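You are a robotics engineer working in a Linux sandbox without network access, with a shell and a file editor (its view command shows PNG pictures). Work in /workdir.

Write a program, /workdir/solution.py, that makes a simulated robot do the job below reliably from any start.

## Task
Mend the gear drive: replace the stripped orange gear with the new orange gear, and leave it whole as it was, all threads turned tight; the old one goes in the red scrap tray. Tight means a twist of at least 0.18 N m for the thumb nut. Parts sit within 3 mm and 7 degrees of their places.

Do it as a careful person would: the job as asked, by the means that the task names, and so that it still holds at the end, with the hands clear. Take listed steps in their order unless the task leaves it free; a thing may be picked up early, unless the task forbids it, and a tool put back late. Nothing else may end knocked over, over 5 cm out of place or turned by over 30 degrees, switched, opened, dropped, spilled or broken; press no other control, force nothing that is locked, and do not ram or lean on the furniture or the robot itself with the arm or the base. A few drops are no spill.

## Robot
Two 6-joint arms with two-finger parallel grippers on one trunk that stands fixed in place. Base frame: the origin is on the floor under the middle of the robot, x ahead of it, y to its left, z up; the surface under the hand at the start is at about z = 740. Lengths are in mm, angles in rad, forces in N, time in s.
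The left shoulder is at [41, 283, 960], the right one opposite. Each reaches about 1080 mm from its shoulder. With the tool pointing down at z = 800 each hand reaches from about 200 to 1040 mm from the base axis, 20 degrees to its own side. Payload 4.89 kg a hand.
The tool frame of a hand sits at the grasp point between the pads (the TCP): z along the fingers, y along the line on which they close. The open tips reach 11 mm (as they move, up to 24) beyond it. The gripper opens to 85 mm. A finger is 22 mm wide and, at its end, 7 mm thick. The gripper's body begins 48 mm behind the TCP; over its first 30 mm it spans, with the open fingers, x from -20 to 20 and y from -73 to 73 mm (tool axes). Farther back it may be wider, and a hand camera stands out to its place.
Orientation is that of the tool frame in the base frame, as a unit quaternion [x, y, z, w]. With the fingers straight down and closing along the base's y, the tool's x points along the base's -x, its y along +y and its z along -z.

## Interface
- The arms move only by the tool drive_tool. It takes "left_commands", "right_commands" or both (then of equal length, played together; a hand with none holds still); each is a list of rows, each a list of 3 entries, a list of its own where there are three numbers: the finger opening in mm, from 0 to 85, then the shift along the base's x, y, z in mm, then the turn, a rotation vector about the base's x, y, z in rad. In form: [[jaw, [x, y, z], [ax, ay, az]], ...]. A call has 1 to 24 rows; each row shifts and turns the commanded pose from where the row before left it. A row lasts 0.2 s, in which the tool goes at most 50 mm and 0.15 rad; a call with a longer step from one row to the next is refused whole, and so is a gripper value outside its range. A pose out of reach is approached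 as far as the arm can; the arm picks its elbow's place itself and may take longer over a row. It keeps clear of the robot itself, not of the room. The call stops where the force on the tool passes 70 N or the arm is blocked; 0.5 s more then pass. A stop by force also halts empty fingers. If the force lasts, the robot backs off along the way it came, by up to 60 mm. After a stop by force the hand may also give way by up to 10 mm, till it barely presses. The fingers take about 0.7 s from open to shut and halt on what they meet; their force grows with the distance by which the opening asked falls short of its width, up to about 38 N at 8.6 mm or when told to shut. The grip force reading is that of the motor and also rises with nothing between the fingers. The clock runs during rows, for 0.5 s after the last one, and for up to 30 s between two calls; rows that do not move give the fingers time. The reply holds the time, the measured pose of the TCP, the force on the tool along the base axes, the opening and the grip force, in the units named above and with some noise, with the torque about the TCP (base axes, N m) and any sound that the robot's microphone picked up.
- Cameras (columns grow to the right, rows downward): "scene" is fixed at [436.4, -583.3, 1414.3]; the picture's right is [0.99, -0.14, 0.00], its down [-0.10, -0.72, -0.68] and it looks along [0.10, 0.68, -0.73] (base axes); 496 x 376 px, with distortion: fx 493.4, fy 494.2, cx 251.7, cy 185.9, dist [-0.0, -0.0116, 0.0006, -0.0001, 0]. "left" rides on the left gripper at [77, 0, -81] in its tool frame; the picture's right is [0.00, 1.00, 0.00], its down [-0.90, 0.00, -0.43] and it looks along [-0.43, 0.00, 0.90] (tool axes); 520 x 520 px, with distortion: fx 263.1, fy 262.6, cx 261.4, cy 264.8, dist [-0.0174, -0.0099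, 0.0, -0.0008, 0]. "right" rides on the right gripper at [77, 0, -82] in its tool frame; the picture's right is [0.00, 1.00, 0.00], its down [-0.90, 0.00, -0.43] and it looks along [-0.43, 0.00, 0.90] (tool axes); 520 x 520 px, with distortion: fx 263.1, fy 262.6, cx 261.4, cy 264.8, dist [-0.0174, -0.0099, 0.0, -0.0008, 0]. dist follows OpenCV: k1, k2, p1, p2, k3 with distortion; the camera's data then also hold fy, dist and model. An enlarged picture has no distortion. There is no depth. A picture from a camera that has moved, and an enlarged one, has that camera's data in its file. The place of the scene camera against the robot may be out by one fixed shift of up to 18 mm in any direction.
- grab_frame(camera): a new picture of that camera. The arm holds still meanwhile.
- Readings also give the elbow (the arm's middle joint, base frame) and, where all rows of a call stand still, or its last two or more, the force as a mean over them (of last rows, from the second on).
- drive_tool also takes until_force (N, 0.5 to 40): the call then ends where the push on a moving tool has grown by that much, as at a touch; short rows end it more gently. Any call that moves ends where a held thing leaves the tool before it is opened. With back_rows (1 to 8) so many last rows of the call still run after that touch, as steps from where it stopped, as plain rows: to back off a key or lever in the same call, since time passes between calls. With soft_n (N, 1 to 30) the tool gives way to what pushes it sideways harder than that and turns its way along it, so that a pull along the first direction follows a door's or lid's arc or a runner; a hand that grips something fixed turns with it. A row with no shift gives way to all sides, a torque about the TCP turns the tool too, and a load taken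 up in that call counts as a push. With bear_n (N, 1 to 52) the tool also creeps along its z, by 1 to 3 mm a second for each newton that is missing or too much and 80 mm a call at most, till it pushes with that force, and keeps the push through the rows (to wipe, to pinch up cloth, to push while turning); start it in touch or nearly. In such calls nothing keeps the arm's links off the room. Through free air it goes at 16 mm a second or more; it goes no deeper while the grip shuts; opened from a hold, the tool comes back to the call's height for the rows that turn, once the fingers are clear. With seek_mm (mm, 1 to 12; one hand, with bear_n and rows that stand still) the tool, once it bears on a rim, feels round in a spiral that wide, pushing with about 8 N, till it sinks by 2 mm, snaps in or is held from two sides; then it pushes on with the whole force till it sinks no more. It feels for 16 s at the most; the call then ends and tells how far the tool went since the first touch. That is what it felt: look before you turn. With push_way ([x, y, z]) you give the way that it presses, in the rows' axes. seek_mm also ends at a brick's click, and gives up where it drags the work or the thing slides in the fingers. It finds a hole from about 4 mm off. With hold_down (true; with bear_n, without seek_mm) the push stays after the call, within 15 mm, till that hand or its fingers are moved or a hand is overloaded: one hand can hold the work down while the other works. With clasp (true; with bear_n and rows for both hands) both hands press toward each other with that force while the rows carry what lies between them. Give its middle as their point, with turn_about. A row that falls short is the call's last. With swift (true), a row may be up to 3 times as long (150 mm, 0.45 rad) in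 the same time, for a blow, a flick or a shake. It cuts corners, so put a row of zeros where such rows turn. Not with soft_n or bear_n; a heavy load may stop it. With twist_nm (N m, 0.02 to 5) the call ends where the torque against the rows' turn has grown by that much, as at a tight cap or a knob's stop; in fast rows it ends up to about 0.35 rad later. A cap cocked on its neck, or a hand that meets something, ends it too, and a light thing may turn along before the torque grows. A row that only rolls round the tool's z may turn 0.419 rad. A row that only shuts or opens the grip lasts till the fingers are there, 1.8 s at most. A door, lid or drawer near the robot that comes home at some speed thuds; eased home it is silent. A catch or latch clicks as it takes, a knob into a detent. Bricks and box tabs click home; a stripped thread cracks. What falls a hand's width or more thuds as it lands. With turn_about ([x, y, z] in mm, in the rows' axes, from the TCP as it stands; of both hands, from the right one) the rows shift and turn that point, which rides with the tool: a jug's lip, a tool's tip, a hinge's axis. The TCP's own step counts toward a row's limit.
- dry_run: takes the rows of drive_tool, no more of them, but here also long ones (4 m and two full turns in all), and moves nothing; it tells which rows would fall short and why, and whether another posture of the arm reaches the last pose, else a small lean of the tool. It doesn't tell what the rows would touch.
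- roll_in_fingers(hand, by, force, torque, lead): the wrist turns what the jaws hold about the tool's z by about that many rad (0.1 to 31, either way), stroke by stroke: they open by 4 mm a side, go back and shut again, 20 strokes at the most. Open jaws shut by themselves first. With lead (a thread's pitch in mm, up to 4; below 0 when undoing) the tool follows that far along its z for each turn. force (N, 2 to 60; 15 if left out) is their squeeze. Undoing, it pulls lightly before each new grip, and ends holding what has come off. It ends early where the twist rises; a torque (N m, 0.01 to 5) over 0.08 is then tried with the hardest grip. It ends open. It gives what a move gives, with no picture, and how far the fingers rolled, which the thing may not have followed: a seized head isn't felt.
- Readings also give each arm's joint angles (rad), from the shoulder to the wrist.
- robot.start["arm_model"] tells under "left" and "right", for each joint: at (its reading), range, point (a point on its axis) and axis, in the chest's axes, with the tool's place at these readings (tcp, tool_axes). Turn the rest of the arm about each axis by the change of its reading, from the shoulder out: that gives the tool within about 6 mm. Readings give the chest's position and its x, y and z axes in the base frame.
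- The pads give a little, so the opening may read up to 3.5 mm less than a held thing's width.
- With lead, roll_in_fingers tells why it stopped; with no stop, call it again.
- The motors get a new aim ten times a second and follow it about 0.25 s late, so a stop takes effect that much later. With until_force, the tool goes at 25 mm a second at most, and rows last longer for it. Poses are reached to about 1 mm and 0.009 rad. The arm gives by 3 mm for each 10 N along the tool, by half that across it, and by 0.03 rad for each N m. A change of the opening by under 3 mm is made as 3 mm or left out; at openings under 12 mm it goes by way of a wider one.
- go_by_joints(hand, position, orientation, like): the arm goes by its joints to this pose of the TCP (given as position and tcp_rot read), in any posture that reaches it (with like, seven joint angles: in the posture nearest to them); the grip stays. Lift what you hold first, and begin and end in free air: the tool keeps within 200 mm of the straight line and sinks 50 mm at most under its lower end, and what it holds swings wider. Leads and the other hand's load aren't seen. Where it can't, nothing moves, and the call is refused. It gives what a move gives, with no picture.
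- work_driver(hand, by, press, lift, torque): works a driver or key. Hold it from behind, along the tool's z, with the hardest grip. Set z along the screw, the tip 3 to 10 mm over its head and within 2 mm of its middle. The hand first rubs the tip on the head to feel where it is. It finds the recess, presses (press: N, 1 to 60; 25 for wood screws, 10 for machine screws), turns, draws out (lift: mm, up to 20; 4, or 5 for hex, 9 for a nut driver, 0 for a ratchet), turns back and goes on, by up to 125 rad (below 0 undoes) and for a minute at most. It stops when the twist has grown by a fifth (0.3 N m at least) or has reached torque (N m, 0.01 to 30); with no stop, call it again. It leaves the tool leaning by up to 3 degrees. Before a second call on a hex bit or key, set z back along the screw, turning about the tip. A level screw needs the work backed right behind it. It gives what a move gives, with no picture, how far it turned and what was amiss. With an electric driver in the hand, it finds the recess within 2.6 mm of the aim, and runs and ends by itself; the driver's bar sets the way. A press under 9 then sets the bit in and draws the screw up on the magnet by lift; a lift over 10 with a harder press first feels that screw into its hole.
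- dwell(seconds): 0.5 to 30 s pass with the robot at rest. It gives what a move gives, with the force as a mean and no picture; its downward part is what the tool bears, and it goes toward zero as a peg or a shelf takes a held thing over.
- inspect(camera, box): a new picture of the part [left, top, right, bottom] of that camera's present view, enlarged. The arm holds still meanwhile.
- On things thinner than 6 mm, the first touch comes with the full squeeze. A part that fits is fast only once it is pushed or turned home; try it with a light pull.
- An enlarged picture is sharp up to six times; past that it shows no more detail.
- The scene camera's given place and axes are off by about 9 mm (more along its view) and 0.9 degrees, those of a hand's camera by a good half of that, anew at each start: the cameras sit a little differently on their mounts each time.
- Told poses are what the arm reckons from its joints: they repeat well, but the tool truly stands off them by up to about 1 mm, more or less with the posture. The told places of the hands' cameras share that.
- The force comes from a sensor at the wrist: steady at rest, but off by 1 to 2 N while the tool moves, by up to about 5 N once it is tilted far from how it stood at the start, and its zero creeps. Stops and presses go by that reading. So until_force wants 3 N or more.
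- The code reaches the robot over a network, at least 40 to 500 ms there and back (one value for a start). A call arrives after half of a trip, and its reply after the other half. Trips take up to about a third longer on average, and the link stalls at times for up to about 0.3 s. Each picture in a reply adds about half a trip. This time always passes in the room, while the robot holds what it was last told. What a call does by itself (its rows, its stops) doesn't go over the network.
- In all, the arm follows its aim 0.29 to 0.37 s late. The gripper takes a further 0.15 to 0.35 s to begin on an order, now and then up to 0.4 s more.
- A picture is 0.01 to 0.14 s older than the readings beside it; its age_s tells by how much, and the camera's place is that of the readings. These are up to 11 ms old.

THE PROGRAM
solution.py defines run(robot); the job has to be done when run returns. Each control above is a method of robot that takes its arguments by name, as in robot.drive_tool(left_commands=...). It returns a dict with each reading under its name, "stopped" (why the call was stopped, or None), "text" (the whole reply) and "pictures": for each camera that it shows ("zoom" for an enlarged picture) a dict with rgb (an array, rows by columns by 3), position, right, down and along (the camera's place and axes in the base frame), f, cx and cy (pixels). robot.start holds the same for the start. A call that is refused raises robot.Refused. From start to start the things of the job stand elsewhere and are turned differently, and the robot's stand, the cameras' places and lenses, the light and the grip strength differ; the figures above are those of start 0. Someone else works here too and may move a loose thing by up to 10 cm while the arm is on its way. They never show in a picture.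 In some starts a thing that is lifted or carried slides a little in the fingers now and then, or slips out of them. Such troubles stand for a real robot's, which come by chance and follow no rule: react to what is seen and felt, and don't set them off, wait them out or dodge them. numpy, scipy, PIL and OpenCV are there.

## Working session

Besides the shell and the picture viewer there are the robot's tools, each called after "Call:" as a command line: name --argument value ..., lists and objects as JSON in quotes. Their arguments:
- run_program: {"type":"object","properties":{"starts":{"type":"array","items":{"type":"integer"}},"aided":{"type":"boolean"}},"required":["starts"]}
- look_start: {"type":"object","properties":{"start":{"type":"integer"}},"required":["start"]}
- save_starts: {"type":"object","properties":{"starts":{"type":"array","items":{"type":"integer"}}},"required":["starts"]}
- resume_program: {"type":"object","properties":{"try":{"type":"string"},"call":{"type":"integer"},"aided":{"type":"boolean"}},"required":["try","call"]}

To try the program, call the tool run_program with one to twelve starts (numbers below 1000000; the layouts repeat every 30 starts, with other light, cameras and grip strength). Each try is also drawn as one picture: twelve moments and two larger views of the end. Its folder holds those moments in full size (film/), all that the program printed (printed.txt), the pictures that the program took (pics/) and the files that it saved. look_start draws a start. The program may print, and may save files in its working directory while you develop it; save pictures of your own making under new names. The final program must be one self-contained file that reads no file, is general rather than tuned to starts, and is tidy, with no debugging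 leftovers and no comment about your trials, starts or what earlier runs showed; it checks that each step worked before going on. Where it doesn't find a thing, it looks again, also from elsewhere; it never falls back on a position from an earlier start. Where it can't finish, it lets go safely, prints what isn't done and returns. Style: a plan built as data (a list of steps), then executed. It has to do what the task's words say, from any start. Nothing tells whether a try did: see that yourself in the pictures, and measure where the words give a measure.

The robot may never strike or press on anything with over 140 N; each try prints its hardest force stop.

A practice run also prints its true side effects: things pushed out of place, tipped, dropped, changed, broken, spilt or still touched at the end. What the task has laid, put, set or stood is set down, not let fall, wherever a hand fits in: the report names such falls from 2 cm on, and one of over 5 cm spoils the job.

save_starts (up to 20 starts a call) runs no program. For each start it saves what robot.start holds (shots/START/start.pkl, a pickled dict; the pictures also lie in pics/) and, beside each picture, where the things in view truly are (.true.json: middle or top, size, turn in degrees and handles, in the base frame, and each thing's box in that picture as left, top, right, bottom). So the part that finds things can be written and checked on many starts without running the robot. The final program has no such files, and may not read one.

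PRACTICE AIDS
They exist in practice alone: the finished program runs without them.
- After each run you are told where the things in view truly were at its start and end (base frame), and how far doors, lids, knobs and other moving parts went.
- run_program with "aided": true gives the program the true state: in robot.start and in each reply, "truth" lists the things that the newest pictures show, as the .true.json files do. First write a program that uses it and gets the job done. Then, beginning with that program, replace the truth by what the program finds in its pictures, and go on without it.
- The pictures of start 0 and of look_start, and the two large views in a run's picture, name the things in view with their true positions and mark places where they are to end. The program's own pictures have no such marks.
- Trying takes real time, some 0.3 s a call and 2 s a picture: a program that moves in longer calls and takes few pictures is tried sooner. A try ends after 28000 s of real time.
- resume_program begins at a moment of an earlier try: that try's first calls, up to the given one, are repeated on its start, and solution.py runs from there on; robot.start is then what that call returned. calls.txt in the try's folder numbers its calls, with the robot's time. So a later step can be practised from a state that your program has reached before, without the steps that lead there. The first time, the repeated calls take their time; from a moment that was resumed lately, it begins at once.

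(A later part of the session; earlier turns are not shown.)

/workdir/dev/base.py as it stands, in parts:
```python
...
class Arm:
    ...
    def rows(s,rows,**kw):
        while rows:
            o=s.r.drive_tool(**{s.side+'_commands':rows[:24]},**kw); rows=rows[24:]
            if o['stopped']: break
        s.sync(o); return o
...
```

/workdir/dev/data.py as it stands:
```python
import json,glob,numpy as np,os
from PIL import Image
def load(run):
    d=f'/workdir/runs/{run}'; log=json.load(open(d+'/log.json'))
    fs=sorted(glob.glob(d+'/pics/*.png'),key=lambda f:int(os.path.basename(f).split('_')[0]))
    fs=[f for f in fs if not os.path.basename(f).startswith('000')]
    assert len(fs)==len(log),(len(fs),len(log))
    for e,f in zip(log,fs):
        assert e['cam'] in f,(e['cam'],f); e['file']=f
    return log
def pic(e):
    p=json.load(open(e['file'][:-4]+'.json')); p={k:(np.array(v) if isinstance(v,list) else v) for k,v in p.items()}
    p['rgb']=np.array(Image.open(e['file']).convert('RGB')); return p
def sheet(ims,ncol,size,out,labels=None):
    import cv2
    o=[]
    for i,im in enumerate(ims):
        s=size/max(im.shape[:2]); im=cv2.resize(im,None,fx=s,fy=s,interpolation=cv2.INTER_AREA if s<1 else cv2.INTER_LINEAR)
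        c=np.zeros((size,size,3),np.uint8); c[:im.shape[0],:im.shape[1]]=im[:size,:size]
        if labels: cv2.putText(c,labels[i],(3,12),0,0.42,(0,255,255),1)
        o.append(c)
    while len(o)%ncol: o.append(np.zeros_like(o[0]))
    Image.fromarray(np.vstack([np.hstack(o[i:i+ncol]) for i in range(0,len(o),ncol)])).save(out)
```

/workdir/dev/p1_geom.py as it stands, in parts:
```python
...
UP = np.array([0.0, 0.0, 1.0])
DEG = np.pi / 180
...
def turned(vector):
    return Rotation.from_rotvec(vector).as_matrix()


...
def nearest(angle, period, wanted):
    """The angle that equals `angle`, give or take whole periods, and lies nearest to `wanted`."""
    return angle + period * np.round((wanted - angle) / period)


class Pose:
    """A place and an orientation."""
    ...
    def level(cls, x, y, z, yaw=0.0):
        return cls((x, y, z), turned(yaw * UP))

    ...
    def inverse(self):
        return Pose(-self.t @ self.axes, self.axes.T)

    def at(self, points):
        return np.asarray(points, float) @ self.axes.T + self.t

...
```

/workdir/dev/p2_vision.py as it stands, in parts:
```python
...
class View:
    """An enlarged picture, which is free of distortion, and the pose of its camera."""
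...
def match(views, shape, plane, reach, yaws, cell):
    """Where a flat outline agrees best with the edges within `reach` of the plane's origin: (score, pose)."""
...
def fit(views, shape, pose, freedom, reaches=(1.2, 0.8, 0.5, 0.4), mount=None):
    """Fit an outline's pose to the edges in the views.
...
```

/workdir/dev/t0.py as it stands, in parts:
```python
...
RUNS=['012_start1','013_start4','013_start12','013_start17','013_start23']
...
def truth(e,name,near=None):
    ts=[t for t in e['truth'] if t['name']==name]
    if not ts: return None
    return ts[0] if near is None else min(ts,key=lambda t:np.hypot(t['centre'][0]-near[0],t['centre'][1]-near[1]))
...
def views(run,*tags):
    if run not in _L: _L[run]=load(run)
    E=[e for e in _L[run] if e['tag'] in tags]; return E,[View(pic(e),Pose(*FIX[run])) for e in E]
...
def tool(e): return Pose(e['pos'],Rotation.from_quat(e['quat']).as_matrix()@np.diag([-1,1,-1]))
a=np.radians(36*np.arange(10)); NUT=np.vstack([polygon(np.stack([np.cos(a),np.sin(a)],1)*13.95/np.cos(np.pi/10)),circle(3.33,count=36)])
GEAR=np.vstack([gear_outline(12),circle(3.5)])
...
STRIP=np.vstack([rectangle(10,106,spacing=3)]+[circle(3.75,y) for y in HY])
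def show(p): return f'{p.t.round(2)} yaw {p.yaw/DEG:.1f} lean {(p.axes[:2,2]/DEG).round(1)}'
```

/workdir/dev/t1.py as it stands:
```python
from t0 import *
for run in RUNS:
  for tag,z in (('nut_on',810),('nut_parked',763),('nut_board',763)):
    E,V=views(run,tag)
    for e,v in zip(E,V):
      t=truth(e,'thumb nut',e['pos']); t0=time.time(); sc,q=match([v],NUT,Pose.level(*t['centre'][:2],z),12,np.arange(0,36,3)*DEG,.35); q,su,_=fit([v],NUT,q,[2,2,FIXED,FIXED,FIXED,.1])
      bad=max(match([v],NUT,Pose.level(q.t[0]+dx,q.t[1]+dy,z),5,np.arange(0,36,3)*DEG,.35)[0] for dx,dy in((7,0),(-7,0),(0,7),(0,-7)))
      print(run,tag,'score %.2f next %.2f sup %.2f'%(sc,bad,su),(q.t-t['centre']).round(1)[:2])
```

View /workdir/dev/t.png

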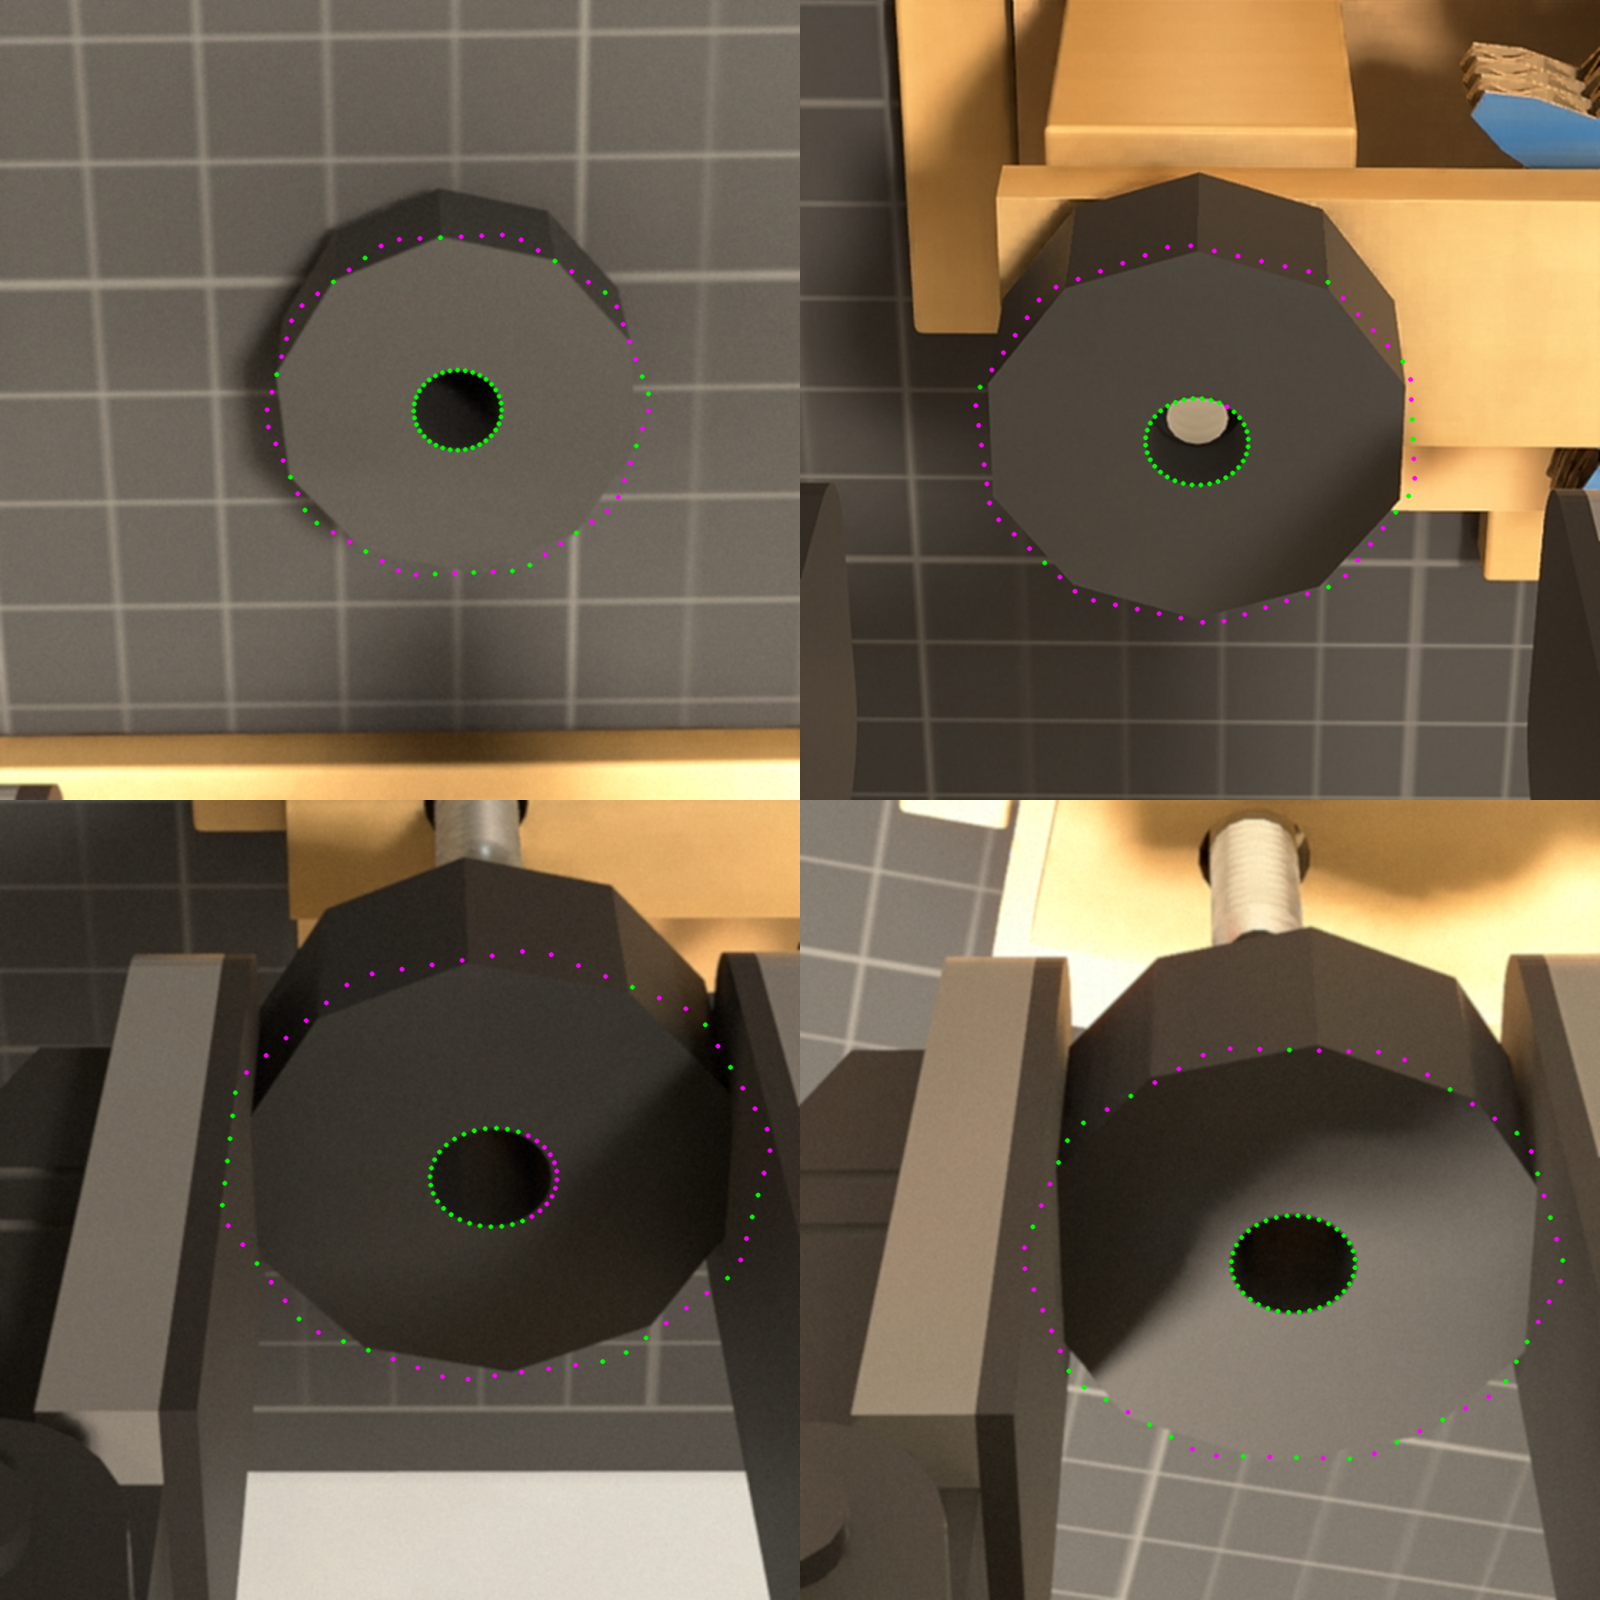

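```bash
cd /workdir/dev && sed -i 's#\*13.95/np.cos(np.pi/10)#*14#' t0.py && python t1.py | awk '{print $2,$4,$6,$8}' | tr '\n' ';' && cat > t3.py <<'EOF'
from t0 import *
print()
for run in RUNS:
    print(run)
    E,V=views(run,'off5_nut','up_nut','grip_nut','hover_nut','seated_nut','snug_nut','tight_nut')
    for e,v in zip(E,V):
      T=tool(e); t=truth(e,'thumb nut',e['pos'])
      sc,q=max((match([v],NUT,T*Pose((0,0,z)),8,np.arange(0,36,3)*DEG,.35) for z in(-7,-10,-13,-16)),key=lambda a:a[0]); q,su,_=fit([v],NUT,q,[3,3,3,.05,.05,.1])
      print('  %-11s %.2f %.2f'%(e['tag'],sc,su),show(T.inverse()*q),'z %.1f'%q.t[2],'err',(q.at([0,0,-7.5])-t['centre']).round(1) if t else None,t and t['tilt'],e['gap'])
EOF
python t3.py
```

```text
nut_on 0.82 0.26 0.97;nut_on 0.78 0.28 0.98;nut_parked 0.80 0.27 0.97;nut_parked 0.77 0.25 0.95;nut_board 0.81 0.25 0.91;nut_board 0.78 0.26 0.94;nut_on 0.82 0.27 0.97;nut_on 0.81 0.27 0.96;nut_parked 0.82 0.22 0.94;nut_parked 0.80 0.28 0.95;nut_board 0.85 0.27 0.97;nut_board 0.81 0.21 0.98;nut_on 0.86 0.32 0.98;nut_on 0.77 0.27 1.00;nut_parked 0.80 0.24 0.98;nut_parked 0.80 0.23 0.93;nut_on 0.84 0.31 0.99;nut_on 0.85 0.29 1.00;nut_parked 0.76 0.25 0.95;nut_parked 0.84 0.24 0.93;nut_board 0.81 0.25 0.95;nut_on 0.86 0.29 0.98;nut_on 0.84 0.26 0.98;nut_parked 0.84 0.25 0.96;nut_parked 0.81 0.23 0.94;nut_board 0.85 0.24 0.98;nut_board 0.84 0.24 0.99;
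012_start1
  off5_nut    0.76 0.90 [ -0.     0.08 -15.63] yaw 5.1 lean [-0.3 -0. ] z 822.2 err [-0.5  0.4 -0.3] 0 27.2
  up_nut      0.81 0.92 [  0.28   0.08 -15.16] yaw 5.3 lean [-0.2 -0.1] z 838.5 err [0.2 0.3 0. ] 0 27.2
  off5_nut    0.71 0.89 [ -0.46   0.45 -15.45] yaw 25.1 lean [-0.2  0.1] z 821.9 err [-0.2 -0.6 -0.6] 0 26.8
  up_nut      0.83 0.91 [ -0.2   -0.02 -15.34] yaw -1.5 lean [-0.2  0.3] z 839.0 err [ 0.   0.3 -0.5] 0 26.4
  grip_nut    0.74 0.88 [  1.03  -0.21 -10.16] yaw 31.7 lean [ 0.2 -1.1] z 763.2 err [-0.6 -0.3 -0.3] 1 26.0
  hover_nut   0.66 0.89 [  1.58   0.07 -10.61] yaw 31.2 lean [-0.5 -0.8] z 833.4 err [-0.7 -0.3 -1.1] 1 25.6
  seated_nut  0.66 0.83 [ 0.98 -0.05 -9.61] yaw 31.4 lean [ 0.1 -0.8] z 822.0 err [-0.3  0.2 -0.5] 1 25.6
  snug_nut    0.69 0.94 [ -0.66  -0.07 -11.2 ] yaw 33.7 lean [ 0.  -0.1] z 810.2 err [-0.2 -0.3  0.7] 0 27.6
  tight_nut   0.73 0.88 [ -0.11  -0.57 -11.59] yaw 32.6 lean [-0.   0.1] z 809.8 err [-0.2 -0.   0.3] 0 26.0
  grip_nut    0.76 0.91 [-1.12  0.22 -9.95] yaw 4.2 lean [-0.1  2.3] z 763.6 err [-1.  -0.3  0.1] 3 27.2
  hover_nut   0.71 0.90 [ -1.45   0.33 -10.1 ] yaw 3.9 lean [0.1 2.2] z 834.4 err [-0.   0.2 -0.1] 2 27.2
  seated_nut  0.69 0.88 [ 0.16  0.24 -9.64] yaw 34.8 lean [-0.1 -0. ] z 815.8 err [-0.   0.3  0.3] 0 26.4
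  snug_nut    0.77 0.96 [ 0.86  0.1  -6.27] yaw 1.8 lean [-0.2  0.2] z 812.4 err [ 0.   0.7 -0.1] 0 27.6
  tight_nut   0.76 0.82 [ 0.21  0.32 -6.39] yaw 1.1 lean [-0.3  0.1] z 812.4 err [ 0.1  0.2 -0.1] 0 27.2
013_start4
  off5_nut    0.74 0.86 [ -0.47  -0.36 -15.49] yaw 31.7 lean [-0.2  0.2] z 822.5 err [-0.5  1.2  0. ] 0 26.0
  up_nut      0.77 0.83 [ -1.05  -0.16 -15.76] yaw 31.9 lean [ 0.1 -0.1] z 838.4 err [ 0.   1.  -0.1] 0 26.0
  off5_nut    0.75 0.91 [ -0.79  -0.48 -15.15] yaw 15.6 lean [ 0.1 -0.6] z 822.6 err [-0.5  0.7  0.1] 1 27.6
  up_nut      0.83 0.94 [ -1.21  -0.35 -15.05] yaw 15.8 lean [ 0.1 -0.5] z 838.7 err [-1.   1.   0.2] 1 27.6
  grip_nut    0.78 0.97 [ -0.96  -0.14 -10.25] yaw 17.8 lean [-0.7 -2.8] z 763.4 err [-0.6  0.3 -0.1] 3 28.0
  hover_nut   0.75 0.92 [-0.8  -0.35 -9.88] yaw 17.4 lean [-0.8 -2.7] z 834.3 err [-0.9  0.6 -0.2] 3 28.0
  seated_nut  0.76 0.90 [-0.38 -0.4  -9.59] yaw 19.4 lean [-0.  -0.3] z 815.8 err [-0.4  1.1  0.3] 0 27.6
  snug_nut    0.74 0.91 [-0.08 -0.04 -8.46] yaw 28.9 lean [-0.3  0.2] z 814.3 err [-0.9  0.7 -0.2] 0 27.2
  tight_nut   0.73 0.89 [-0.21 -0.22 -8.89] yaw 28.2 lean [-0.2  0. ] z 813.8 err [-0.4  0.7 -0.7] 0 28.0
  grip_nut    0.79 0.93 [-0.53 -0.09 -9.62] yaw 31.6 lean [ 0.2 -0.4] z 764.2 err [-0.8  0.6 -0.3] 0 25.6
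  hover_nut   0.72 0.82 [ -0.44  -0.21 -10.  ] yaw 31.4 lean [ 0.1 -0.3] z 834.7 err [-0.4  1.  -0.8] 0 25.6
  seated_nut  0.70 0.88 [-0.23 -0.18 -9.65] yaw 31.5 lean [ 0.1 -0.3] z 815.8 err [-0.9  1.1  0.3] 0 25.6
  snug_nut    0.60 0.81 [-1.08 -0.02 -6.51] yaw 3.6 lean [-0.2  0.2] z 810.2 err [ 0.1  0.7 -0.3] 0 26.0
  tight_nut   0.72 0.85 [-0.55  0.01 -7.09] yaw 4.2 lean [0.1 0.3] z 809.9 err [-0.9  0.8  0.4] 0 26.8
013_start12
  off5_nut    0.82 0.96 [ -0.74   0.12 -14.86] yaw 10.9 lean [-0.1 -0.1] z 822.1 err [ 0.3 -0.7  0.6] 0 27.5
  up_nut      0.87 0.96 [ -0.66  -0.41 -14.83] yaw 11.1 lean [ 0.  -0.1] z 839.3 err [-0.7 -0.7  0.8] 0 27.5
  off5_nut    0.69 0.86 [ -0.26   0.2  -15.08] yaw 31.6 lean [-0.3 -0. ] z 822.8 err [ 0.1 -0.1  0.3] 0 25.9
  up_nut      0.75 0.82 [ -0.21  -0.17 -14.9 ] yaw 31.7 lean [-0.4  0.2] z 838.9 err [-0.3 -0.5  0.4] 0 25.9
013_start17
  off5_nut    0.81 0.95 [  0.95   0.1  -15.1 ] yaw 4.2 lean [-0.2  0.1] z 822.6 err [-1.1 -0.2  0.1] 0 27.3
  up_nut      0.82 0.94 [  1.08  -0.12 -15.2 ] yaw 4.8 lean [-0.  0.] z 839.2 err [-1.  -0.4  0.7] 0 27.3
  off5_nut    0.75 0.93 [  0.08  -0.07 -15.49] yaw 24.1 lean [ 0.2 -0.1] z 822.2 err [-0.7 -1.1  0.7] 0 26.8
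  up_nut      0.82 0.91 [ -0.09  -0.12 -15.46] yaw 24.0 lean [ 0.2 -0.2] z 838.6 err [-0.5 -0.9  0.1] 0 26.8
  grip_nut    0.74 0.89 [-0.39  0.18 -8.28] yaw 33.0 lean [0.2 1.7] z 765.3 err [-1.2 -0.3  0.8] 2 26.5
  hover_nut   0.65 0.91 [-0.22  0.57 -8.76] yaw 32.4 lean [-0.   1.5] z 835.9 err [-0.8 -0.5  0.4] 2 26.0
  seated_nut  0.69 0.88 [-0.    0.4  -8.77] yaw 32.3 lean [-0.1  1. ] z 822.0 err [-0.6 -0.6  0.5] 2 26.0
013_start23
  off5_nut    0.86 0.94 [ -0.38  -0.23 -15.21] yaw 12.6 lean [ 0.1 -0. ] z 822.2 err [-0.6 -0.  -0.3] 0 28.0
  up_nut      0.82 0.94 [  0.17  -0.16 -15.01] yaw 12.7 lean [ 0.2 -0.1] z 838.9 err [ 0.1 -0.3  0.4] 0 28.0
  off5_nut    0.76 0.85 [ -0.75  -0.33 -15.8 ] yaw 1.9 lean [0.  0.2] z 822.1 err [-0.2  0.1 -0.4] 0 26.8
  up_nut      0.82 0.86 [ -0.79   0.05 -15.38] yaw 1.9 lean [0.2 0.2] z 838.8 err [ 0.1 -0.2  0.3] 0 26.8
  grip_nut    0.74 0.90 [ 1.35 -0.38 -8.9 ] yaw -2.6 lean [-0.5 -0.2] z 764.4 err [ 0.  -0.8 -0.1] 1 26.0
  hover_nut   0.66 0.95 [ 0.7  -0.19 -9.01] yaw 33.1 lean [-0.6 -0.1] z 835.5 err [-0.1 -0.4 -0. ] 0 26.0
  seated_nut  0.67 0.97 [ 0.41 -0.2  -6.7 ] yaw 31.6 lean [-0.  0.] z 815.8 err [-0.5  0.2  0.3] 0 25.6
  snug_nut    0.71 0.96 [-0.17 -0.09 -7.77] yaw 30.1 lean [ 0.1 -0.1] z 810.9 err [ 0.1 -0.   0.4] 0 26.0
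  tight_nut   0.74 0.93 [-0.11 -0.25 -7.59] yaw 30.4 lean [0.2 0.1] z 810.9 err [-0.8 -0.3  0.4] 0 27.6
  grip_nut    0.83 0.93 [  0.24  -0.74 -10.06] yaw 12.4 lean [-0.  -1.4] z 763.5 err [-0.1 -0.6  0. ] 1 28.0
  hover_nut   0.74 0.93 [-0.55 -0.1  -8.56] yaw 21.4 lean [0.7 1.3] z 835.5 err [-0.1  0.6  0. ] 2 27.2
  seated_nut  0.69 0.91 [-1.11 -0.2  -8.59] yaw 21.8 lean [0.6 0.9] z 821.8 err [-0.6 -0.3  0.3] 2 27.2
```

```bash
cd /workdir/dev && cat > t4.py <<'EOF'
from t0 import *
best=lambda it:max(it,key=lambda a:a[0])
for run in RUNS:
    print(run)
    E,V=views(run,'grip_new','up_new','hover_new','seated_new','grip_str','up_str')
    for e,v in zip(E,V):
      T=tool(e); t=truth(e,'new orange gear' if 'new' in e['tag'] else 'stripped orange gear'); t0=time.time()
      sc,q=best(match([v],GEAR,T*Pose((0,0,z)),10,np.arange(0,30,2)*DEG,.4) for z in(-6,-9,-12,-15)); q,su,_=fit([v],GEAR,q,[3,3,3,.05,.05,.1])
      print('  %-11s %.2f %.2f'%(e['tag'],sc,su),show(T.inverse()*q),'z %.1f'%q.t[2],'err',(q.at([0,0,-4.5])-t['centre']).round(1) if t else None,t and t['tilt'],e['gap'],round(time.time()-t0,1))
    E,V=views(run,'grip_strip','up_strip','hover_strip','seated_strip')
    for k in range(0,len(E),2):
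      e=E[k]; v=V[k:k+2]; T=tool(e); t=truth(e,'wooden strip'); t0=time.time()
      sc,q=best(match(v,STRIP,T*Pose.level(0,0,z,-np.pi/2),(4,12),np.array([-1,0,1,179,180,181])*DEG,.6) for z in(-16,-19,-22)); q,su,_=fit(v,STRIP,q,[3,3,3,.05,.05,.1],(2,1.2,.8,.5,.4))
      print('  %-11s %.2f %.2f'%(e['tag'],sc,su),show(T.inverse()*q),'z %.1f'%q.t[2],'err',(q.at([0,0,-2.5])-t['centre']).round(1) if t else None,t and t['tilt'],e['gap'],round(time.time()-t0,1))
EOF
python t4.py
```

```text
012_start1
  grip_str    0.49 0.75 [  0.73  -0.05 -11.41] yaw 0.5 lean [-0.1 -1. ] z 786.9 err [-0.6 -0.3 -0.6] 1 54.8 0.2
  up_str      0.46 0.73 [  1.16  -0.42 -11.57] yaw 0.4 lean [-0.1 -1.2] z 833.2 err [-0.5 -0.1 -0.3] 1 54.8 0.2
  grip_new    0.78 0.93 [  1.02  -0.23 -10.87] yaw 15.0 lean [ 0.1 -1.8] z 758.5 err [-0.1  0.5  0. ] 2 53.6 0.2
  up_new      0.71 0.89 [  1.09  -0.27 -10.71] yaw 14.9 lean [ 0.3 -1.6] z 834.2 err [-0.2  0.4 -0.3] 2 53.6 0.2
  hover_new   0.69 0.91 [  1.35  -0.22 -11.3 ] yaw 14.9 lean [ 0.1 -1.8] z 816.5 err [-0.3  0.1  0. ] 2 53.6 0.2
  seated_new  0.69 0.91 [  1.05  -0.1  -11.18] yaw 14.9 lean [ 0.  -1.6] z 786.7 err [ 0.  -0.6 -0.8] 2 53.6 0.2
  grip_strip  0.66 0.81 [  1.54   0.05 -16.69] yaw -89.6 lean [ 0.  -1.1] z 794.6 err [-0.5  0.6 -0.9] 0 20.0 0.3
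  up_strip    0.68 0.83 [  1.21  -0.54 -16.61] yaw -89.6 lean [-0.1 -0.4] z 828.1 err [ 0.3  0.4 -0.4] 0 20.0 0.3
  grip_strip  0.71 0.85 [  0.73  -0.1  -19.86] yaw -90.0 lean [ 0.1 -1.4] z 752.8 err [-0.3 -0.2 -0.7] 1 20.0 0.3
  hover_strip 0.72 0.77 [  1.34  -0.04 -19.85] yaw -90.0 lean [-0. -1.] z 824.9 err [-0.3 -0.  -0.6] 1 20.0 0.3
  seated_strip 0.69 0.78 [  1.01  -0.33 -19.7 ] yaw -90.0 lean [ 0.3 -0.7] z 794.9 err [ 0.3 -0.3 -0.6] 1 20.0 0.4
013_start4
  grip_str    0.44 0.75 [  1.75   0.04 -10.97] yaw 0.0 lean [-0.2  1. ] z 787.1 err [-0.4  1.1 -0.4] 1 54.8 0.2
  up_str      0.44 0.71 [  2.36  -0.08 -11.51] yaw 0.0 lean [-0.3  1. ] z 833.4 err [-0.4  1.5 -0.1] 1 54.8 0.2
  grip_new    0.78 0.95 [ -0.41  -0.19 -11.35] yaw 14.5 lean [-0.5 -0.2] z 757.9 err [-0.5  0.4 -0.6] 1 53.6 0.2
  up_new      0.69 0.91 [ -0.6    0.11 -11.5 ] yaw 14.5 lean [-0.4 -0.1] z 833.5 err [-0.1  0.5 -0. ] 1 53.6 0.2
  hover_new   0.67 0.94 [ -0.56   0.19 -11.54] yaw 14.5 lean [-0.6 -0.1] z 816.2 err [-0.6  0.5 -0.3] 0 53.6 0.2
  seated_new  0.70 0.94 [ -0.31   0.21 -11.3 ] yaw 14.5 lean [-0.6 -0.1] z 804.6 err [-0.9  1.5  0.1] 0 53.6 0.2
  grip_strip  0.62 0.85 [  1.1   -0.01 -16.95] yaw -89.6 lean [ 0.  -0.8] z 794.9 err [-0.3  0.9 -0.6] 0 20.0 0.4
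  up_strip    0.61 0.87 [  1.44  -0.11 -17.31] yaw -89.7 lean [ 0.  -0.5] z 827.5 err [-0.2  0.9 -0. ] 0 20.0 0.4
  grip_strip  0.81 0.88 [  1.98  -0.1  -18.92] yaw -90.1 lean [ 0.2 -0.3] z 753.4 err [-0.8  1.1 -0.1] 0 20.0 0.3
  hover_strip 0.80 0.91 [  2.54   0.06 -19.02] yaw -90.1 lean [0.1 0.5] z 825.7 err [0.  1.  0.2] 0 20.0 0.3
  seated_strip 0.80 0.87 [  2.24  -0.08 -19.07] yaw -90.1 lean [ 0.1 -0.3] z 811.7 err [-0.3  1.1  0.2] 0 20.0 0.4
013_start12
  grip_str    0.40 0.75 [  0.25   0.09 -11.23] yaw 0.5 lean [-0.   1.2] z 787.2 err [-0.3  0.  -0.3] 1 54.7 0.2
  up_str      0.41 0.71 [  0.55   0.   -11.44] yaw 0.5 lean [-0.   1.1] z 833.7 err [-0.1  0.2  0.2] 1 54.7 0.2
  grip_strip  0.65 0.84 [ -0.16  -0.1  -17.15] yaw -89.5 lean [-0.   0.6] z 795.2 err [ 0.  -0.2 -0.3] 0 20.0 0.4
  up_strip    0.58 0.84 [ -0.23   0.1  -17.28] yaw -89.5 lean [-0.   0.3] z 827.8 err [-0.3 -0.2  0.3] 0 20.0 0.4
013_start17
  grip_str    0.43 0.78 [ -0.78   0.11 -10.8 ] yaw -0.3 lean [0.  0.9] z 787.3 err [-1.  -0.5 -0.2] 1 54.9 0.2
  up_str      0.46 0.74 [ -0.69  -0.32 -11.59] yaw -0.3 lean [0.1 0.9] z 833.6 err [-0.9 -0.5  0.1] 1 54.9 0.2
  grip_new    0.66 0.89 [ -0.08   0.38 -10.33] yaw 14.7 lean [0.  2.4] z 758.6 err [-0.1 -0.7  0.1] 2 53.6 0.2
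  up_new      0.64 0.91 [ -0.6    0.09 -10.17] yaw 14.7 lean [0.  2.5] z 834.7 err [-1.2  0.1  0.2] 2 53.6 0.2
  hover_new   0.60 0.90 [ -0.64   0.43 -10.38] yaw 14.7 lean [0.1 2.4] z 816.8 err [-1.1 -0.1  0.3] 3 53.6 0.2
  seated_new  0.59 0.94 [ -1.09   0.24 -10.31] yaw 14.6 lean [0.2 2.4] z 787.5 err [-0.8 -1.5 -0. ] 3 53.6 0.2
  grip_strip  0.62 0.81 [ -1.24  -0.07 -16.67] yaw -90.4 lean [ 0.4 -0.2] z 795.2 err [-0.7 -0.9 -0.3] 0 20.0 0.3
  up_strip    0.61 0.84 [ -1.18  -0.09 -16.91] yaw -90.3 lean [ 0.3 -0.4] z 828.3 err [-1.  -0.9 -0.2] 0 20.0 0.3
  grip_strip  0.78 0.87 [ -0.87  -0.3  -18.74] yaw -90.4 lean [ 0.1 -0.3] z 753.6 err [-0.4 -0.7  0.1] 0 20.0 0.3
  hover_strip 0.67 0.84 [ -0.67   0.45 -18.84] yaw -90.4 lean [ 0.2 -0.1] z 826.1 err [-1.1 -0.7  0.6] 0 20.0 0.3
  seated_strip 0.63 0.84 [ -0.67   0.11 -18.5 ] yaw -90.4 lean [ 0.1 -0. ] z 795.3 err [-0.1 -0.9 -0.2] 0 20.0 0.3
013_start23
  grip_str    0.43 0.75 [  0.59  -0.15 -11.64] yaw 0.9 lean [0.  0.1] z 786.6 err [-0.3  0.2 -0.9] 0 54.8 0.2
  up_str      0.40 0.73 [  0.82  -0.53 -11.14] yaw 0.9 lean [-0.  0.] z 833.6 err [0.5 0.2 0.1] 0 54.8 0.2
  grip_new    0.75 0.91 [  0.96   0.09 -10.78] yaw 14.9 lean [0.3 1.8] z 758.4 err [-0.1  0.2 -0.1] 2 53.6 0.2
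  up_new      0.71 0.88 [  1.19  -0.07 -10.86] yaw 14.9 lean [0.4 1.8] z 834.2 err [ 0.5  0.2 -0.3] 2 53.6 0.2
  hover_new   0.68 0.88 [ 1.15 -0.32 -7.83] yaw 14.9 lean [1.4 0.6] z 820.4 err [-0.1 -0.3 -0.1] 1 53.2 0.2
  seated_new  0.62 0.86 [ 1.02 -0.29 -8.01] yaw 14.9 lean [1.4 0.5] z 786.8 err [ 0.3  0.2 -0.7] 1 53.2 0.2
  grip_strip  0.62 0.88 [  0.29  -0.27 -16.75] yaw -89.7 lean [ 0.4 -0.3] z 794.9 err [ 0.4 -0.1 -0.6] 0 20.0 0.2
  up_strip    0.65 0.88 [  0.49  -0.07 -16.47] yaw -89.7 lean [ 0.3 -0.1] z 828.2 err [ 0.2  0.  -0.3] 0 20.0 0.2
  grip_strip  0.80 0.87 [ -0.01  -0.29 -18.8 ] yaw -90.1 lean [0.2 0.7] z 753.1 err [ 0.1  0.3 -0.4] 2 20.0 0.2
  hover_strip 0.73 0.81 [ -0.27  -0.19 -18.83] yaw -90.1 lean [0.2 1.4] z 826.1 err [-0.  -0.4 -0.4] 2 20.0 0.2
  seated_strip 0.70 0.85 [ -0.52   0.02 -18.85] yaw -90.1 lean [0.5 0.2] z 795.1 err [-0.3 -0.1 -0.4] 2 20.0 0.3
```

```bash
cd /workdir/dev && cat > t5.py <<'EOF'
from t0 import *
best=lambda it:max(it,key=lambda a:a[0])
for run in RUNS[:2]:
    E,V=views(run,'calib'); M=[tool(e).inverse()*v.told for e,v in zip(E,V)]
    print([m.t.round(2).tolist() for m in M]); mount=Pose(np.mean([m.t for m in M],0),M[0].axes)
    E,V=views(run,'grip_new','up_new','hover_new','seated_new','grip_str','up_str','off5_nut','up_nut','grip_nut','hover_nut')
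    for e,v in zip(E,V):
      T=v.told*mount.inverse(); S=NUT if 'nut' in e['tag'] else GEAR
      sc,q=best(match([v],S,T*Pose((0,0,z)),10,np.arange(0,36,2)*DEG,.4) for z in(-6,-9,-12,-15)); q,su,_=fit([v],S,q,[3,3,3,.05,.05,.1])
      print('  %-11s'%(e['tag']),show(T.inverse()*q),'creep',(T.t-e['pos']).round(2),(Rotation.from_matrix(T.axes@tool(e).axes.T).as_rotvec()/DEG).round(2))
EOF
python t5.py; sed -n 1,40p ../runs/012_start1/calls.txt | cut -c1-150
```

```text
[[-76.96, -0.18, 82.05], [-76.86, 0.02, 81.65], [-77.17, -0.25, 82.25], [-76.91, 0.12, 81.83], [-76.9, -0.04, 81.8], [-76.71, -0.01, 81.91]]
  off5_nut    [  0.08  -0.25 -15.35] yaw 5.1 lean [-0.1  0.2] creep [ 0.14 -0.28 -0.15] [-0.24 -0.01  0.02]
  up_nut      [  0.01  -0.29 -15.27] yaw 5.2 lean [-0.1  0. ] creep [0.17 0.35 0.24] [ 0.09 -0.01  0.07]
  off5_nut    [ -0.45  -0.22 -15.31] yaw 25.2 lean [-0.1  0.3] creep [ 0.25 -0.57  0.04] [-0.17 -0.11 -0.03]
  up_nut      [ -0.58  -0.27 -15.18] yaw -1.6 lean [-0.1  0.3] creep [0.21 0.21 0.08] [ 0.09  0.08 -0.03]
  grip_str    [  0.91  -0.38 -11.26] yaw 0.4 lean [-0.3 -1. ] creep [-0.31 -0.13 -0.16] [-0.19  0.07  0.09]
  up_str      [  1.23  -0.37 -11.65] yaw 0.3 lean [-0.2 -1. ] creep [ 0.1  -0.02  0.06] [-0.1   0.2   0.09]
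  grip_new    [  1.06  -0.48 -10.67] yaw 15.0 lean [ 0.  -1.7] creep [-0.09  0.22 -0.18] [0.05 0.06 0.02]
  up_new      [  1.11  -0.49 -10.85] yaw 14.9 lean [ 0.2 -1.6] creep [-0.06  0.22  0.14] [-0.06  0.04  0.02]
  hover_new   [  1.21  -0.46 -10.92] yaw 14.9 lean [-0.1 -1.6] creep [-0.24  0.13 -0.37] [-0.24  0.14  0.  ]
  seated_new  [  1.04  -0.46 -10.73] yaw 14.9 lean [-0.1 -1.5] creep [-0.34 -0.03 -0.46] [-0.2   0.06  0.02]
  grip_nut    [ 0.92 -0.46 -9.78] yaw 31.8 lean [ 0.3 -1.2] creep [-0.05  0.23 -0.17] [-0.01  0.07  0.07]
  hover_nut   [  1.55  -0.31 -10.39] yaw 31.7 lean [-0.3 -0.7] creep [ 0.28 -0.29  0.07] [-0.17 -0.1   0.08]
  grip_nut    [ -0.91   0.01 -10.38] yaw 4.1 lean [-0.3  2.3] creep [-0.01  0.21  0.18] [ 0.02 -0.   -0.01]
  hover_nut   [ -1.12   0.02 -10.12] yaw 3.8 lean [0.1 2.3] creep [ 0.35 -0.32  0.12] [-0.16 -0.11 -0.04]
[[-76.86, -0.15, 81.85], [-76.96, 0.12, 82.35], [-76.76, 0.35, 81.75], [-76.74, -0.13, 81.91], [-77.06, 0.01, 81.95], [-77.07, 0.09, 81.7]]
  off5_nut    [ -0.74  -0.13 -15.47] yaw 31.7 lean [0.1 0.1] creep [-0.09  0.22  0.2 ] [0.03 0.05 0.05]
  up_nut      [ -0.8   -0.05 -15.42] yaw 31.8 lean [ 0.2 -0.1] creep [-0.36 -0.13 -0.19] [0.05 0.05 0.08]
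  off5_nut    [ -1.09  -0.19 -15.17] yaw 15.7 lean [ 0.2 -0.7] creep [-0.29  0.2   0.11] [ 0.09  0.02 -0.02]
  up_nut      [ -1.17  -0.11 -15.07] yaw 15.7 lean [ 0.1 -0.5] creep [-0.13 -0.24  0.15] [-0.06  0.06  0.11]
  grip_str    [  1.96  -0.   -11.41] yaw -0.0 lean [-0.3  1.1] creep [-0.05 -0.13  0.34] [-0.02  0.03  0.06]
  up_str      [  2.18   0.01 -11.65] yaw -0.0 lean [-0.3  1. ] creep [0.09 0.16 0.15] [ 0.06 -0.    0.06]
  grip_new    [ -0.49  -0.09 -11.36] yaw 14.4 lean [-0.6 -0.1] creep [ 0.11 -0.09  0.02] [0.02 0.08 0.04]
  up_new      [ -0.48  -0.08 -11.42] yaw 14.4 lean [-0.5 -0.1] creep [-0.12  0.16 -0.09] [0.06 0.1  0.04]
  hover_new   [ -0.35  -0.11 -11.51] yaw 14.4 lean [-0.7 -0.1] creep [-0.23 -0.26 -0.03] [-0.07  0.04  0.03]
  seated_new  [ -0.43  -0.12 -11.46] yaw 14.5 lean [-0.7 -0. ] creep [-0.34  0.04  0.17] [-0.08  0.05  0.03]
  grip_nut    [ -0.98  -0.38 -10.2 ] yaw 17.8 lean [-0.7 -2.8] creep [-0.04  0.24  0.03] [0.   0.04 0.03]
  hover_nut   [ -0.96  -0.46 -10.21] yaw 17.6 lean [-0.6 -2.8] creep [-0.03 -0.13  0.42] [ 0.06  0.09 -0.04]
  grip_nut    [-0.57 -0.09 -9.51] yaw 31.7 lean [ 0.3 -0.4] creep [-0.06 -0.    0.01] [-0.02  0.05  0.02]
  hover_nut   [  0.17  -0.14 -10.34] yaw 31.6 lean [-0.4 -0.3] creep [ 0.11  0.06 -0.22] [ 0.01 -0.01 -0.07]
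1 3.6 s drive_tool
2 6.2 s drive_tool
3 6.4 s grab_frame
4 8.7 s drive_tool
5 8.9 s inspect
6 11.1 s drive_tool
7 11.3 s inspect
8 13.4 s drive_tool
9 13.7 s inspect
10 17.4 s drive_tool
11 17.6 s inspect
12 19.8 s drive_tool
13 20.0 s inspect
14 22.1 s drive_tool
15 22.3 s inspect
16 26.1 s drive_tool
17 26.3 s grab_frame
18 28.4 s drive_tool
19 29.4 s drive_tool
20 31.2 s drive_tool
21 32.4 s drive_tool
22 33.4 s drive_tool
23 35.3 s drive_tool
24 35.6 s inspect
25 35.9 s inspect
26 36.2 s inspect
27 38.4 s drive_tool
28 38.6 s inspect
29 40.9 s drive_tool
30 42.6 s drive_tool
31 44.0 s drive_tool
32 47.7 s drive_tool
33 49.1 s drive_tool
34 52.8 s drive_tool
35 54.4 s drive_tool
36 58.1 s drive_tool
37 59.6 s drive_tool
38 63.2 s drive_tool
39 64.8 s drive_tool
40 68.5 s drive_tool
```

```bash
cd /workdir/dev && cat > p3_hand.py <<'EOF'


# ---------------------------------------------------------------- the hand

OPEN = 85.0
WRIST_RANGE = 2.85
STILL = [0.0, 0.0, 0.0]


def tip_reach(opening):
    """How far the finger tips reach beyond the TCP."""
    return np.sqrt(57.5 ** 2 - (opening / 2 - 5.5) ** 2) - 33.0


class Hand:
    """The right hand and its camera. Its pose is level when the fingers point down and close along y."""

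    def __init__(self, robot):
        self.robot = robot
        self.jaw = OPEN
        self.read(robot.start)
        self.mount_error = Pose()
        self.wide = View(robot.start["pictures"]["right"], self.mount_error)
        self.mount = self.pose.inverse() * self.wide.told

    def read(self, reply):
        axes = Rotation.from_quat(reply["right_tcp_rot"]).as_matrix() * [-1, 1, -1]
        joints = reply["right_joint angles"]
        self.pose = Pose(reply["right_position"], axes)
        self.heading = joints[0]
        self.yaw = nearest(self.pose.yaw, 2 * np.pi, joints[0] - joints[-1])
        self.gap = reply["right_finger_gap"]

    def play(self, rows, **options):
        """Run the rows; gives why they were stopped, or None."""
        for first in range(0, len(rows), 24):
            reply = self.robot.drive_tool(right_commands=rows[first:first + 24], **options)
            self.read(reply)
            if reply["stopped"]:
                return reply["stopped"]
        return None

    def rest(self, count):
        return [[self.jaw, STILL, STILL]] * count

    def rows_to(self, place, yaw, lean=STILL, pace=40.0):
        """Rows along a straight line. The yaw counts whole turns, which keeps the wrist inside its range."""
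        start_lean = Rotation.from_matrix(self.pose.axes @ turned(-self.yaw * UP)).as_rotvec()
        shift, swing, tip = np.asarray(place) - self.pose.t, yaw - self.yaw, np.asarray(lean) - start_lean
        count = int(max(np.linalg.norm(shift) / pace, (abs(swing) + np.linalg.norm(tip)) / 0.135)) + 1
        axes = [turned(start_lean + tip * s) @ turned((self.yaw + swing * s) * UP) for s in np.linspace(0, 1, count + 1)]
        return [[self.jaw, (shift / count).tolist(), Rotation.from_matrix(b @ a.T).as_rotvec().tolist()]
                for a, b in zip(axes, axes[1:])]
EOF
cat p1_geom.py p2_vision.py p3_hand.py > ../solution.py && cat >> ../solution.py <<'EOF'
def run(robot):
    h=Hand(robot); np.set_printoptions(suppress=True,precision=2); rng=np.random.default_rng(0)
    d=np.array([350,520,1100])-robot.start['left_position']; robot.drive_tool(left_commands=[[85,(d/14).tolist(),[0,0,0]]]*14)
    h.play(h.rows_to([450,-130,1100],0)+h.rest(1)); robot.inspect(camera='right',box=[0,0,520,520]); robot.grab_frame(camera='right')
    h.play(h.rows_to([320,-362,850],0))
    for y in (-5,25,55,85,115,-35,-65,-95):
        o=robot.dry_run(right_commands=[[68,[0,0,0],[0,0,y*DEG]],[68,[0,0,-80.5],[0,0,0]]]); print(y,{k:v for k,v in o.items() if k!='pictures'})
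    def err(p,y): return np.r_[h.pose.t-p,(h.yaw-y)/DEG,h.pose.axes[:2,2]/DEG]
    def wait(): h.read(robot.dwell(seconds=0.5))
    for k in range(10):
        p=np.array([450,-150,880.])+rng.uniform(-40,40,3); y=rng.uniform(-1.5,1.8)
        h.play(h.rows_to(p,y)); s=f'go {err(p,y)}'; wait(); s+=f' +.5 {err(p,y)}'; wait(); s+=f' +1 {err(p,y)}'
        p=p+[*rng.uniform(-1,1,2),0]; y+=rng.uniform(-.01,.01)
        h.play(h.rows_to(p+[0,0,4],y)+[[h.jaw,[0,0,-4],STILL]]+h.rest(2)); s+=f'\n   bounce {err(p,y)}'; wait(); s+=f' +.5 {err(p,y)}'
        st=2 if k%2 else 3
        h.play([[h.jaw,[0,0,-st],STILL]]*3,until_force=6); s+=f'\n   down{st} {err(p,y)}'; wait(); s+=f' +.5 {err(p,y)}'
        print(s)
    print('end')
EOF
```

```text
(no output)
```

Call:
run_program --starts '[12]' --aided true

```text
start 12: the program ran to its end; ended at 134 s after 83 calls; force stops 0; side effects: none; picture: runs/014_start12/film.png
truly, at the start (base frame, mm): small green gear middle [440.0, -113.0, 782.0], turned -70.0 degrees; new orange gear middle [320.0, -362.0, 752.0], turned 160.0 degrees; large blue gear middle [440.0, -206.0, 782.0], turned -90.0 degrees; wooden strip middle [440.0, -160.0, 792.0], turned -90.0 degrees; thumb nut middle [440.0, -68.0, 802.0], turned -90.0 degrees; thumb nut middle [440.0, -252.0, 802.0], turned -90.0 degrees; stripped orange gear middle [440.0, -155.0, 782.0], turned -90.0 degrees; red scrap tray top [445.0, 75.0, 752.0], turned -90.0 degrees; folded red t-shirt middle [610.0, -703.0, 771.0], turned -89.0 degrees; folded blue t-shirt middle [619.0, -698.0, 750.0], turned -91.0 degrees; gear drive leaflet middle [736.0, -70.0, 873.0], turned -92.0 degrees; red scrap tray middle [445.0, 75.0, 760.0], turned -90.0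 degrees; drive base middle [440.0, -160.0, 777.0], turned -90.0 degrees; black work board middle [405.0, -160.0, 747.0], turned -90.0 degrees
truly, at the end (base frame, mm): small green gear middle [440.0, -113.0, 782.0], turned -70.0 degrees; new orange gear middle [320.0, -362.0, 752.0], turned 160.0 degrees; large blue gear middle [440.0, -206.0, 782.0], turned -90.0 degrees; wooden strip middle [440.0, -160.0, 792.0], turned -90.0 degrees; thumb nut middle [440.0, -68.0, 802.0], turned -90.0 degrees; thumb nut middle [440.0, -252.0, 802.0], turned -90.0 degrees; stripped orange gear middle [440.0, -155.0, 782.0], turned -90.0 degrees; red scrap tray top [445.0, 75.0, 752.0], turned -90.0 degrees; drive base middle [440.0, -160.0, 777.0], turned -90.0 degrees; black work board middle [405.0, -160.0, 747.0], turned -90.0 degrees; red scrap tray middle [445.0, 75.0, 760.0], turned -90.0 degrees; gear drive leaflet middle [736.0, -70.0, 873.0], turned -92.0 degrees; yellow painting t-shirt middle [605.0, 371.0, 775.0], its own corners (two of the hem, then the upper outer ends) [[609.0, 452.0, 742.0], [628.0, 376.0, 741.0], [507.0, 355.0, 741.0], [678.0, 432.0, 743.0]], the middle of its top edge [552.0, 279.0, 742.0], 17% lying open

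   down2 [-0.27 -0.1  -5.21  0.3   0.13 -0.19] +.5 [-0.17  0.1  -6.41  0.3   0.13 -0.19]
go [0.23 0.35 0.05 0.   0.16 0.49] +.5 [0.33 0.45 0.05 0.   0.16 0.49] +1 [0.33 0.45 0.05 0.   0.16 0.49]
   bounce [-0.57  0.1   0.25 -0.02 -0.1  -0.13] +.5 [-0.57  0.1   0.25 -0.02 -0.1  -0.13]
   down3 [-0.67  0.2  -8.75 -0.02 -0.1  -0.13] +.5 [-0.57  0.2  -8.65 -0.02 -0.1  -0.13]
go [ 0.06 -0.85 -0.08 -0.14 -0.14  0.08] +.5 [ 0.26 -0.95 -0.08 -0.28 -0.11 -0.03] +1 [ 0.16 -0.95 -0.08 -0.28 -0.11 -0.03]
   bounce [ 0.39  0.36  0.22  0.36 -0.11 -0.03] +.5 [ 0.39  0.36  0.22  0.36 -0.11 -0.03]
   down2 [ 0.39  0.66 -5.18  0.36 -0.11 -0.03] +.5 [ 0.39  0.66 -5.08  0.36 -0.11 -0.03]
go [ 0.46 -0.14 -0.38 -0.34  0.32 -0.27] +.5 [ 0.46 -0.14 -0.38 -0.11  0.2  -0.25] +1 [ 0.46 -0.14 -0.38 -0.11  0.2  -0.25]
   bounce [-0.21 -0.08 -0.38 -0.14 -0.24 -0.09] +.5 [-0.21 -0.08 -0.38 -0.14 -0.24 -0.09]
   down3 [-0.31 -0.18 -8.98 -0.14 -0.24 -0.09] +.5 [-0.31 -0.18 -8.88 -0.14 -0.24 -0.09]
go [-0.02  0.23 -0.36  0.31 -0.41  0.08] +.5 [-0.02  0.33 -0.46  0.15 -0.41  0.08] +1 [-0.02  0.33 -0.46  0.15 -0.41  0.08]
   bounce [-0.33 -0.41  0.84 -0.13  0.   -0.16] +.5 [-0.33 -0.41  0.84 -0.13  0.   -0.16]
   down2 [-0.53 -0.21 -5.76 -0.13  0.   -0.16] +.5 [-0.53 -0.21 -5.66 -0.13  0.   -0.16]
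go [ 0.16 -0.33 -0.03  0.23  0.34  0.3 ] +.5 [ 0.06 -0.33  0.17  0.32  0.26  0.23] +1 [ 0.06 -0.33  0.07  0.32  0.26  0.23]
   bounce [ 0.3  -0.38 -0.03 -0.35  0.06 -0.25] +.5 [ 0.3  -0.38  0.07 -0.35  0.06 -0.25]
   down3 [ 0.5   0.02 -9.53 -0.35  0.07 -0.09] +.5 [ 0.4   0.02 -9.33 -0.35  0.06 -0.25]
go [-0.01  0.23  0.55  0.08 -0.29  0.35] +.5 [-0.11  0.03  0.65  0.08 -0.22  0.26] +1 [-0.11  0.03  0.65  0.08 -0.22  0.26]
   bounce [-0.63  0.06 -0.45  0.07  0.09  0.07] +.5 [-0.63  0.06 -0.45  0.07  0.09  0.07]
   down2 [-0.43 -0.14 -6.05  0.07  0.09  0.07] +.5 [-0.43 -0.14 -6.05  0.07  0.09  0.07]
go [ 0.17  1.19  0.35  0.08 -0.09  0.07] +.5 [ 0.17  1.09  0.35 -0.08 -0.02  0.16] +1 [ 0.17  1.09  0.35 -0.08 -0.02  0.16]
   bounce [-0.44 -0.4   0.65 -0.1  -0.09  0.07] +.5 [-0.44 -0.4   0.65 -0.1  -0.09  0.07]
   down3 [-0.64 -0.1  -8.15 -0.1  -0.09  0.07] +.5 [-0.64 -0.3  -9.05 -0.1  -0.09  0.07]
go [ 0.97  0.7   0.54  0.21 -0.05 -0.1 ] +.5 [ 0.57  0.4   0.74  0.06 -0.   -0.  ] +1 [ 0.57  0.4   0.74  0.06 -0.   -0.  ]
   bounce [ 0.09  0.17 -0.16  0.   -0.   -0.  ] +.5 [ 0.09  0.07 -0.06  0.   -0.   -0.  ]
   down2 [-0.01  0.07 -5.96  0.   -0.   -0.  ] +.5 [-0.01  0.07 -5.86  0.   -0.   -0.  ]
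end
```

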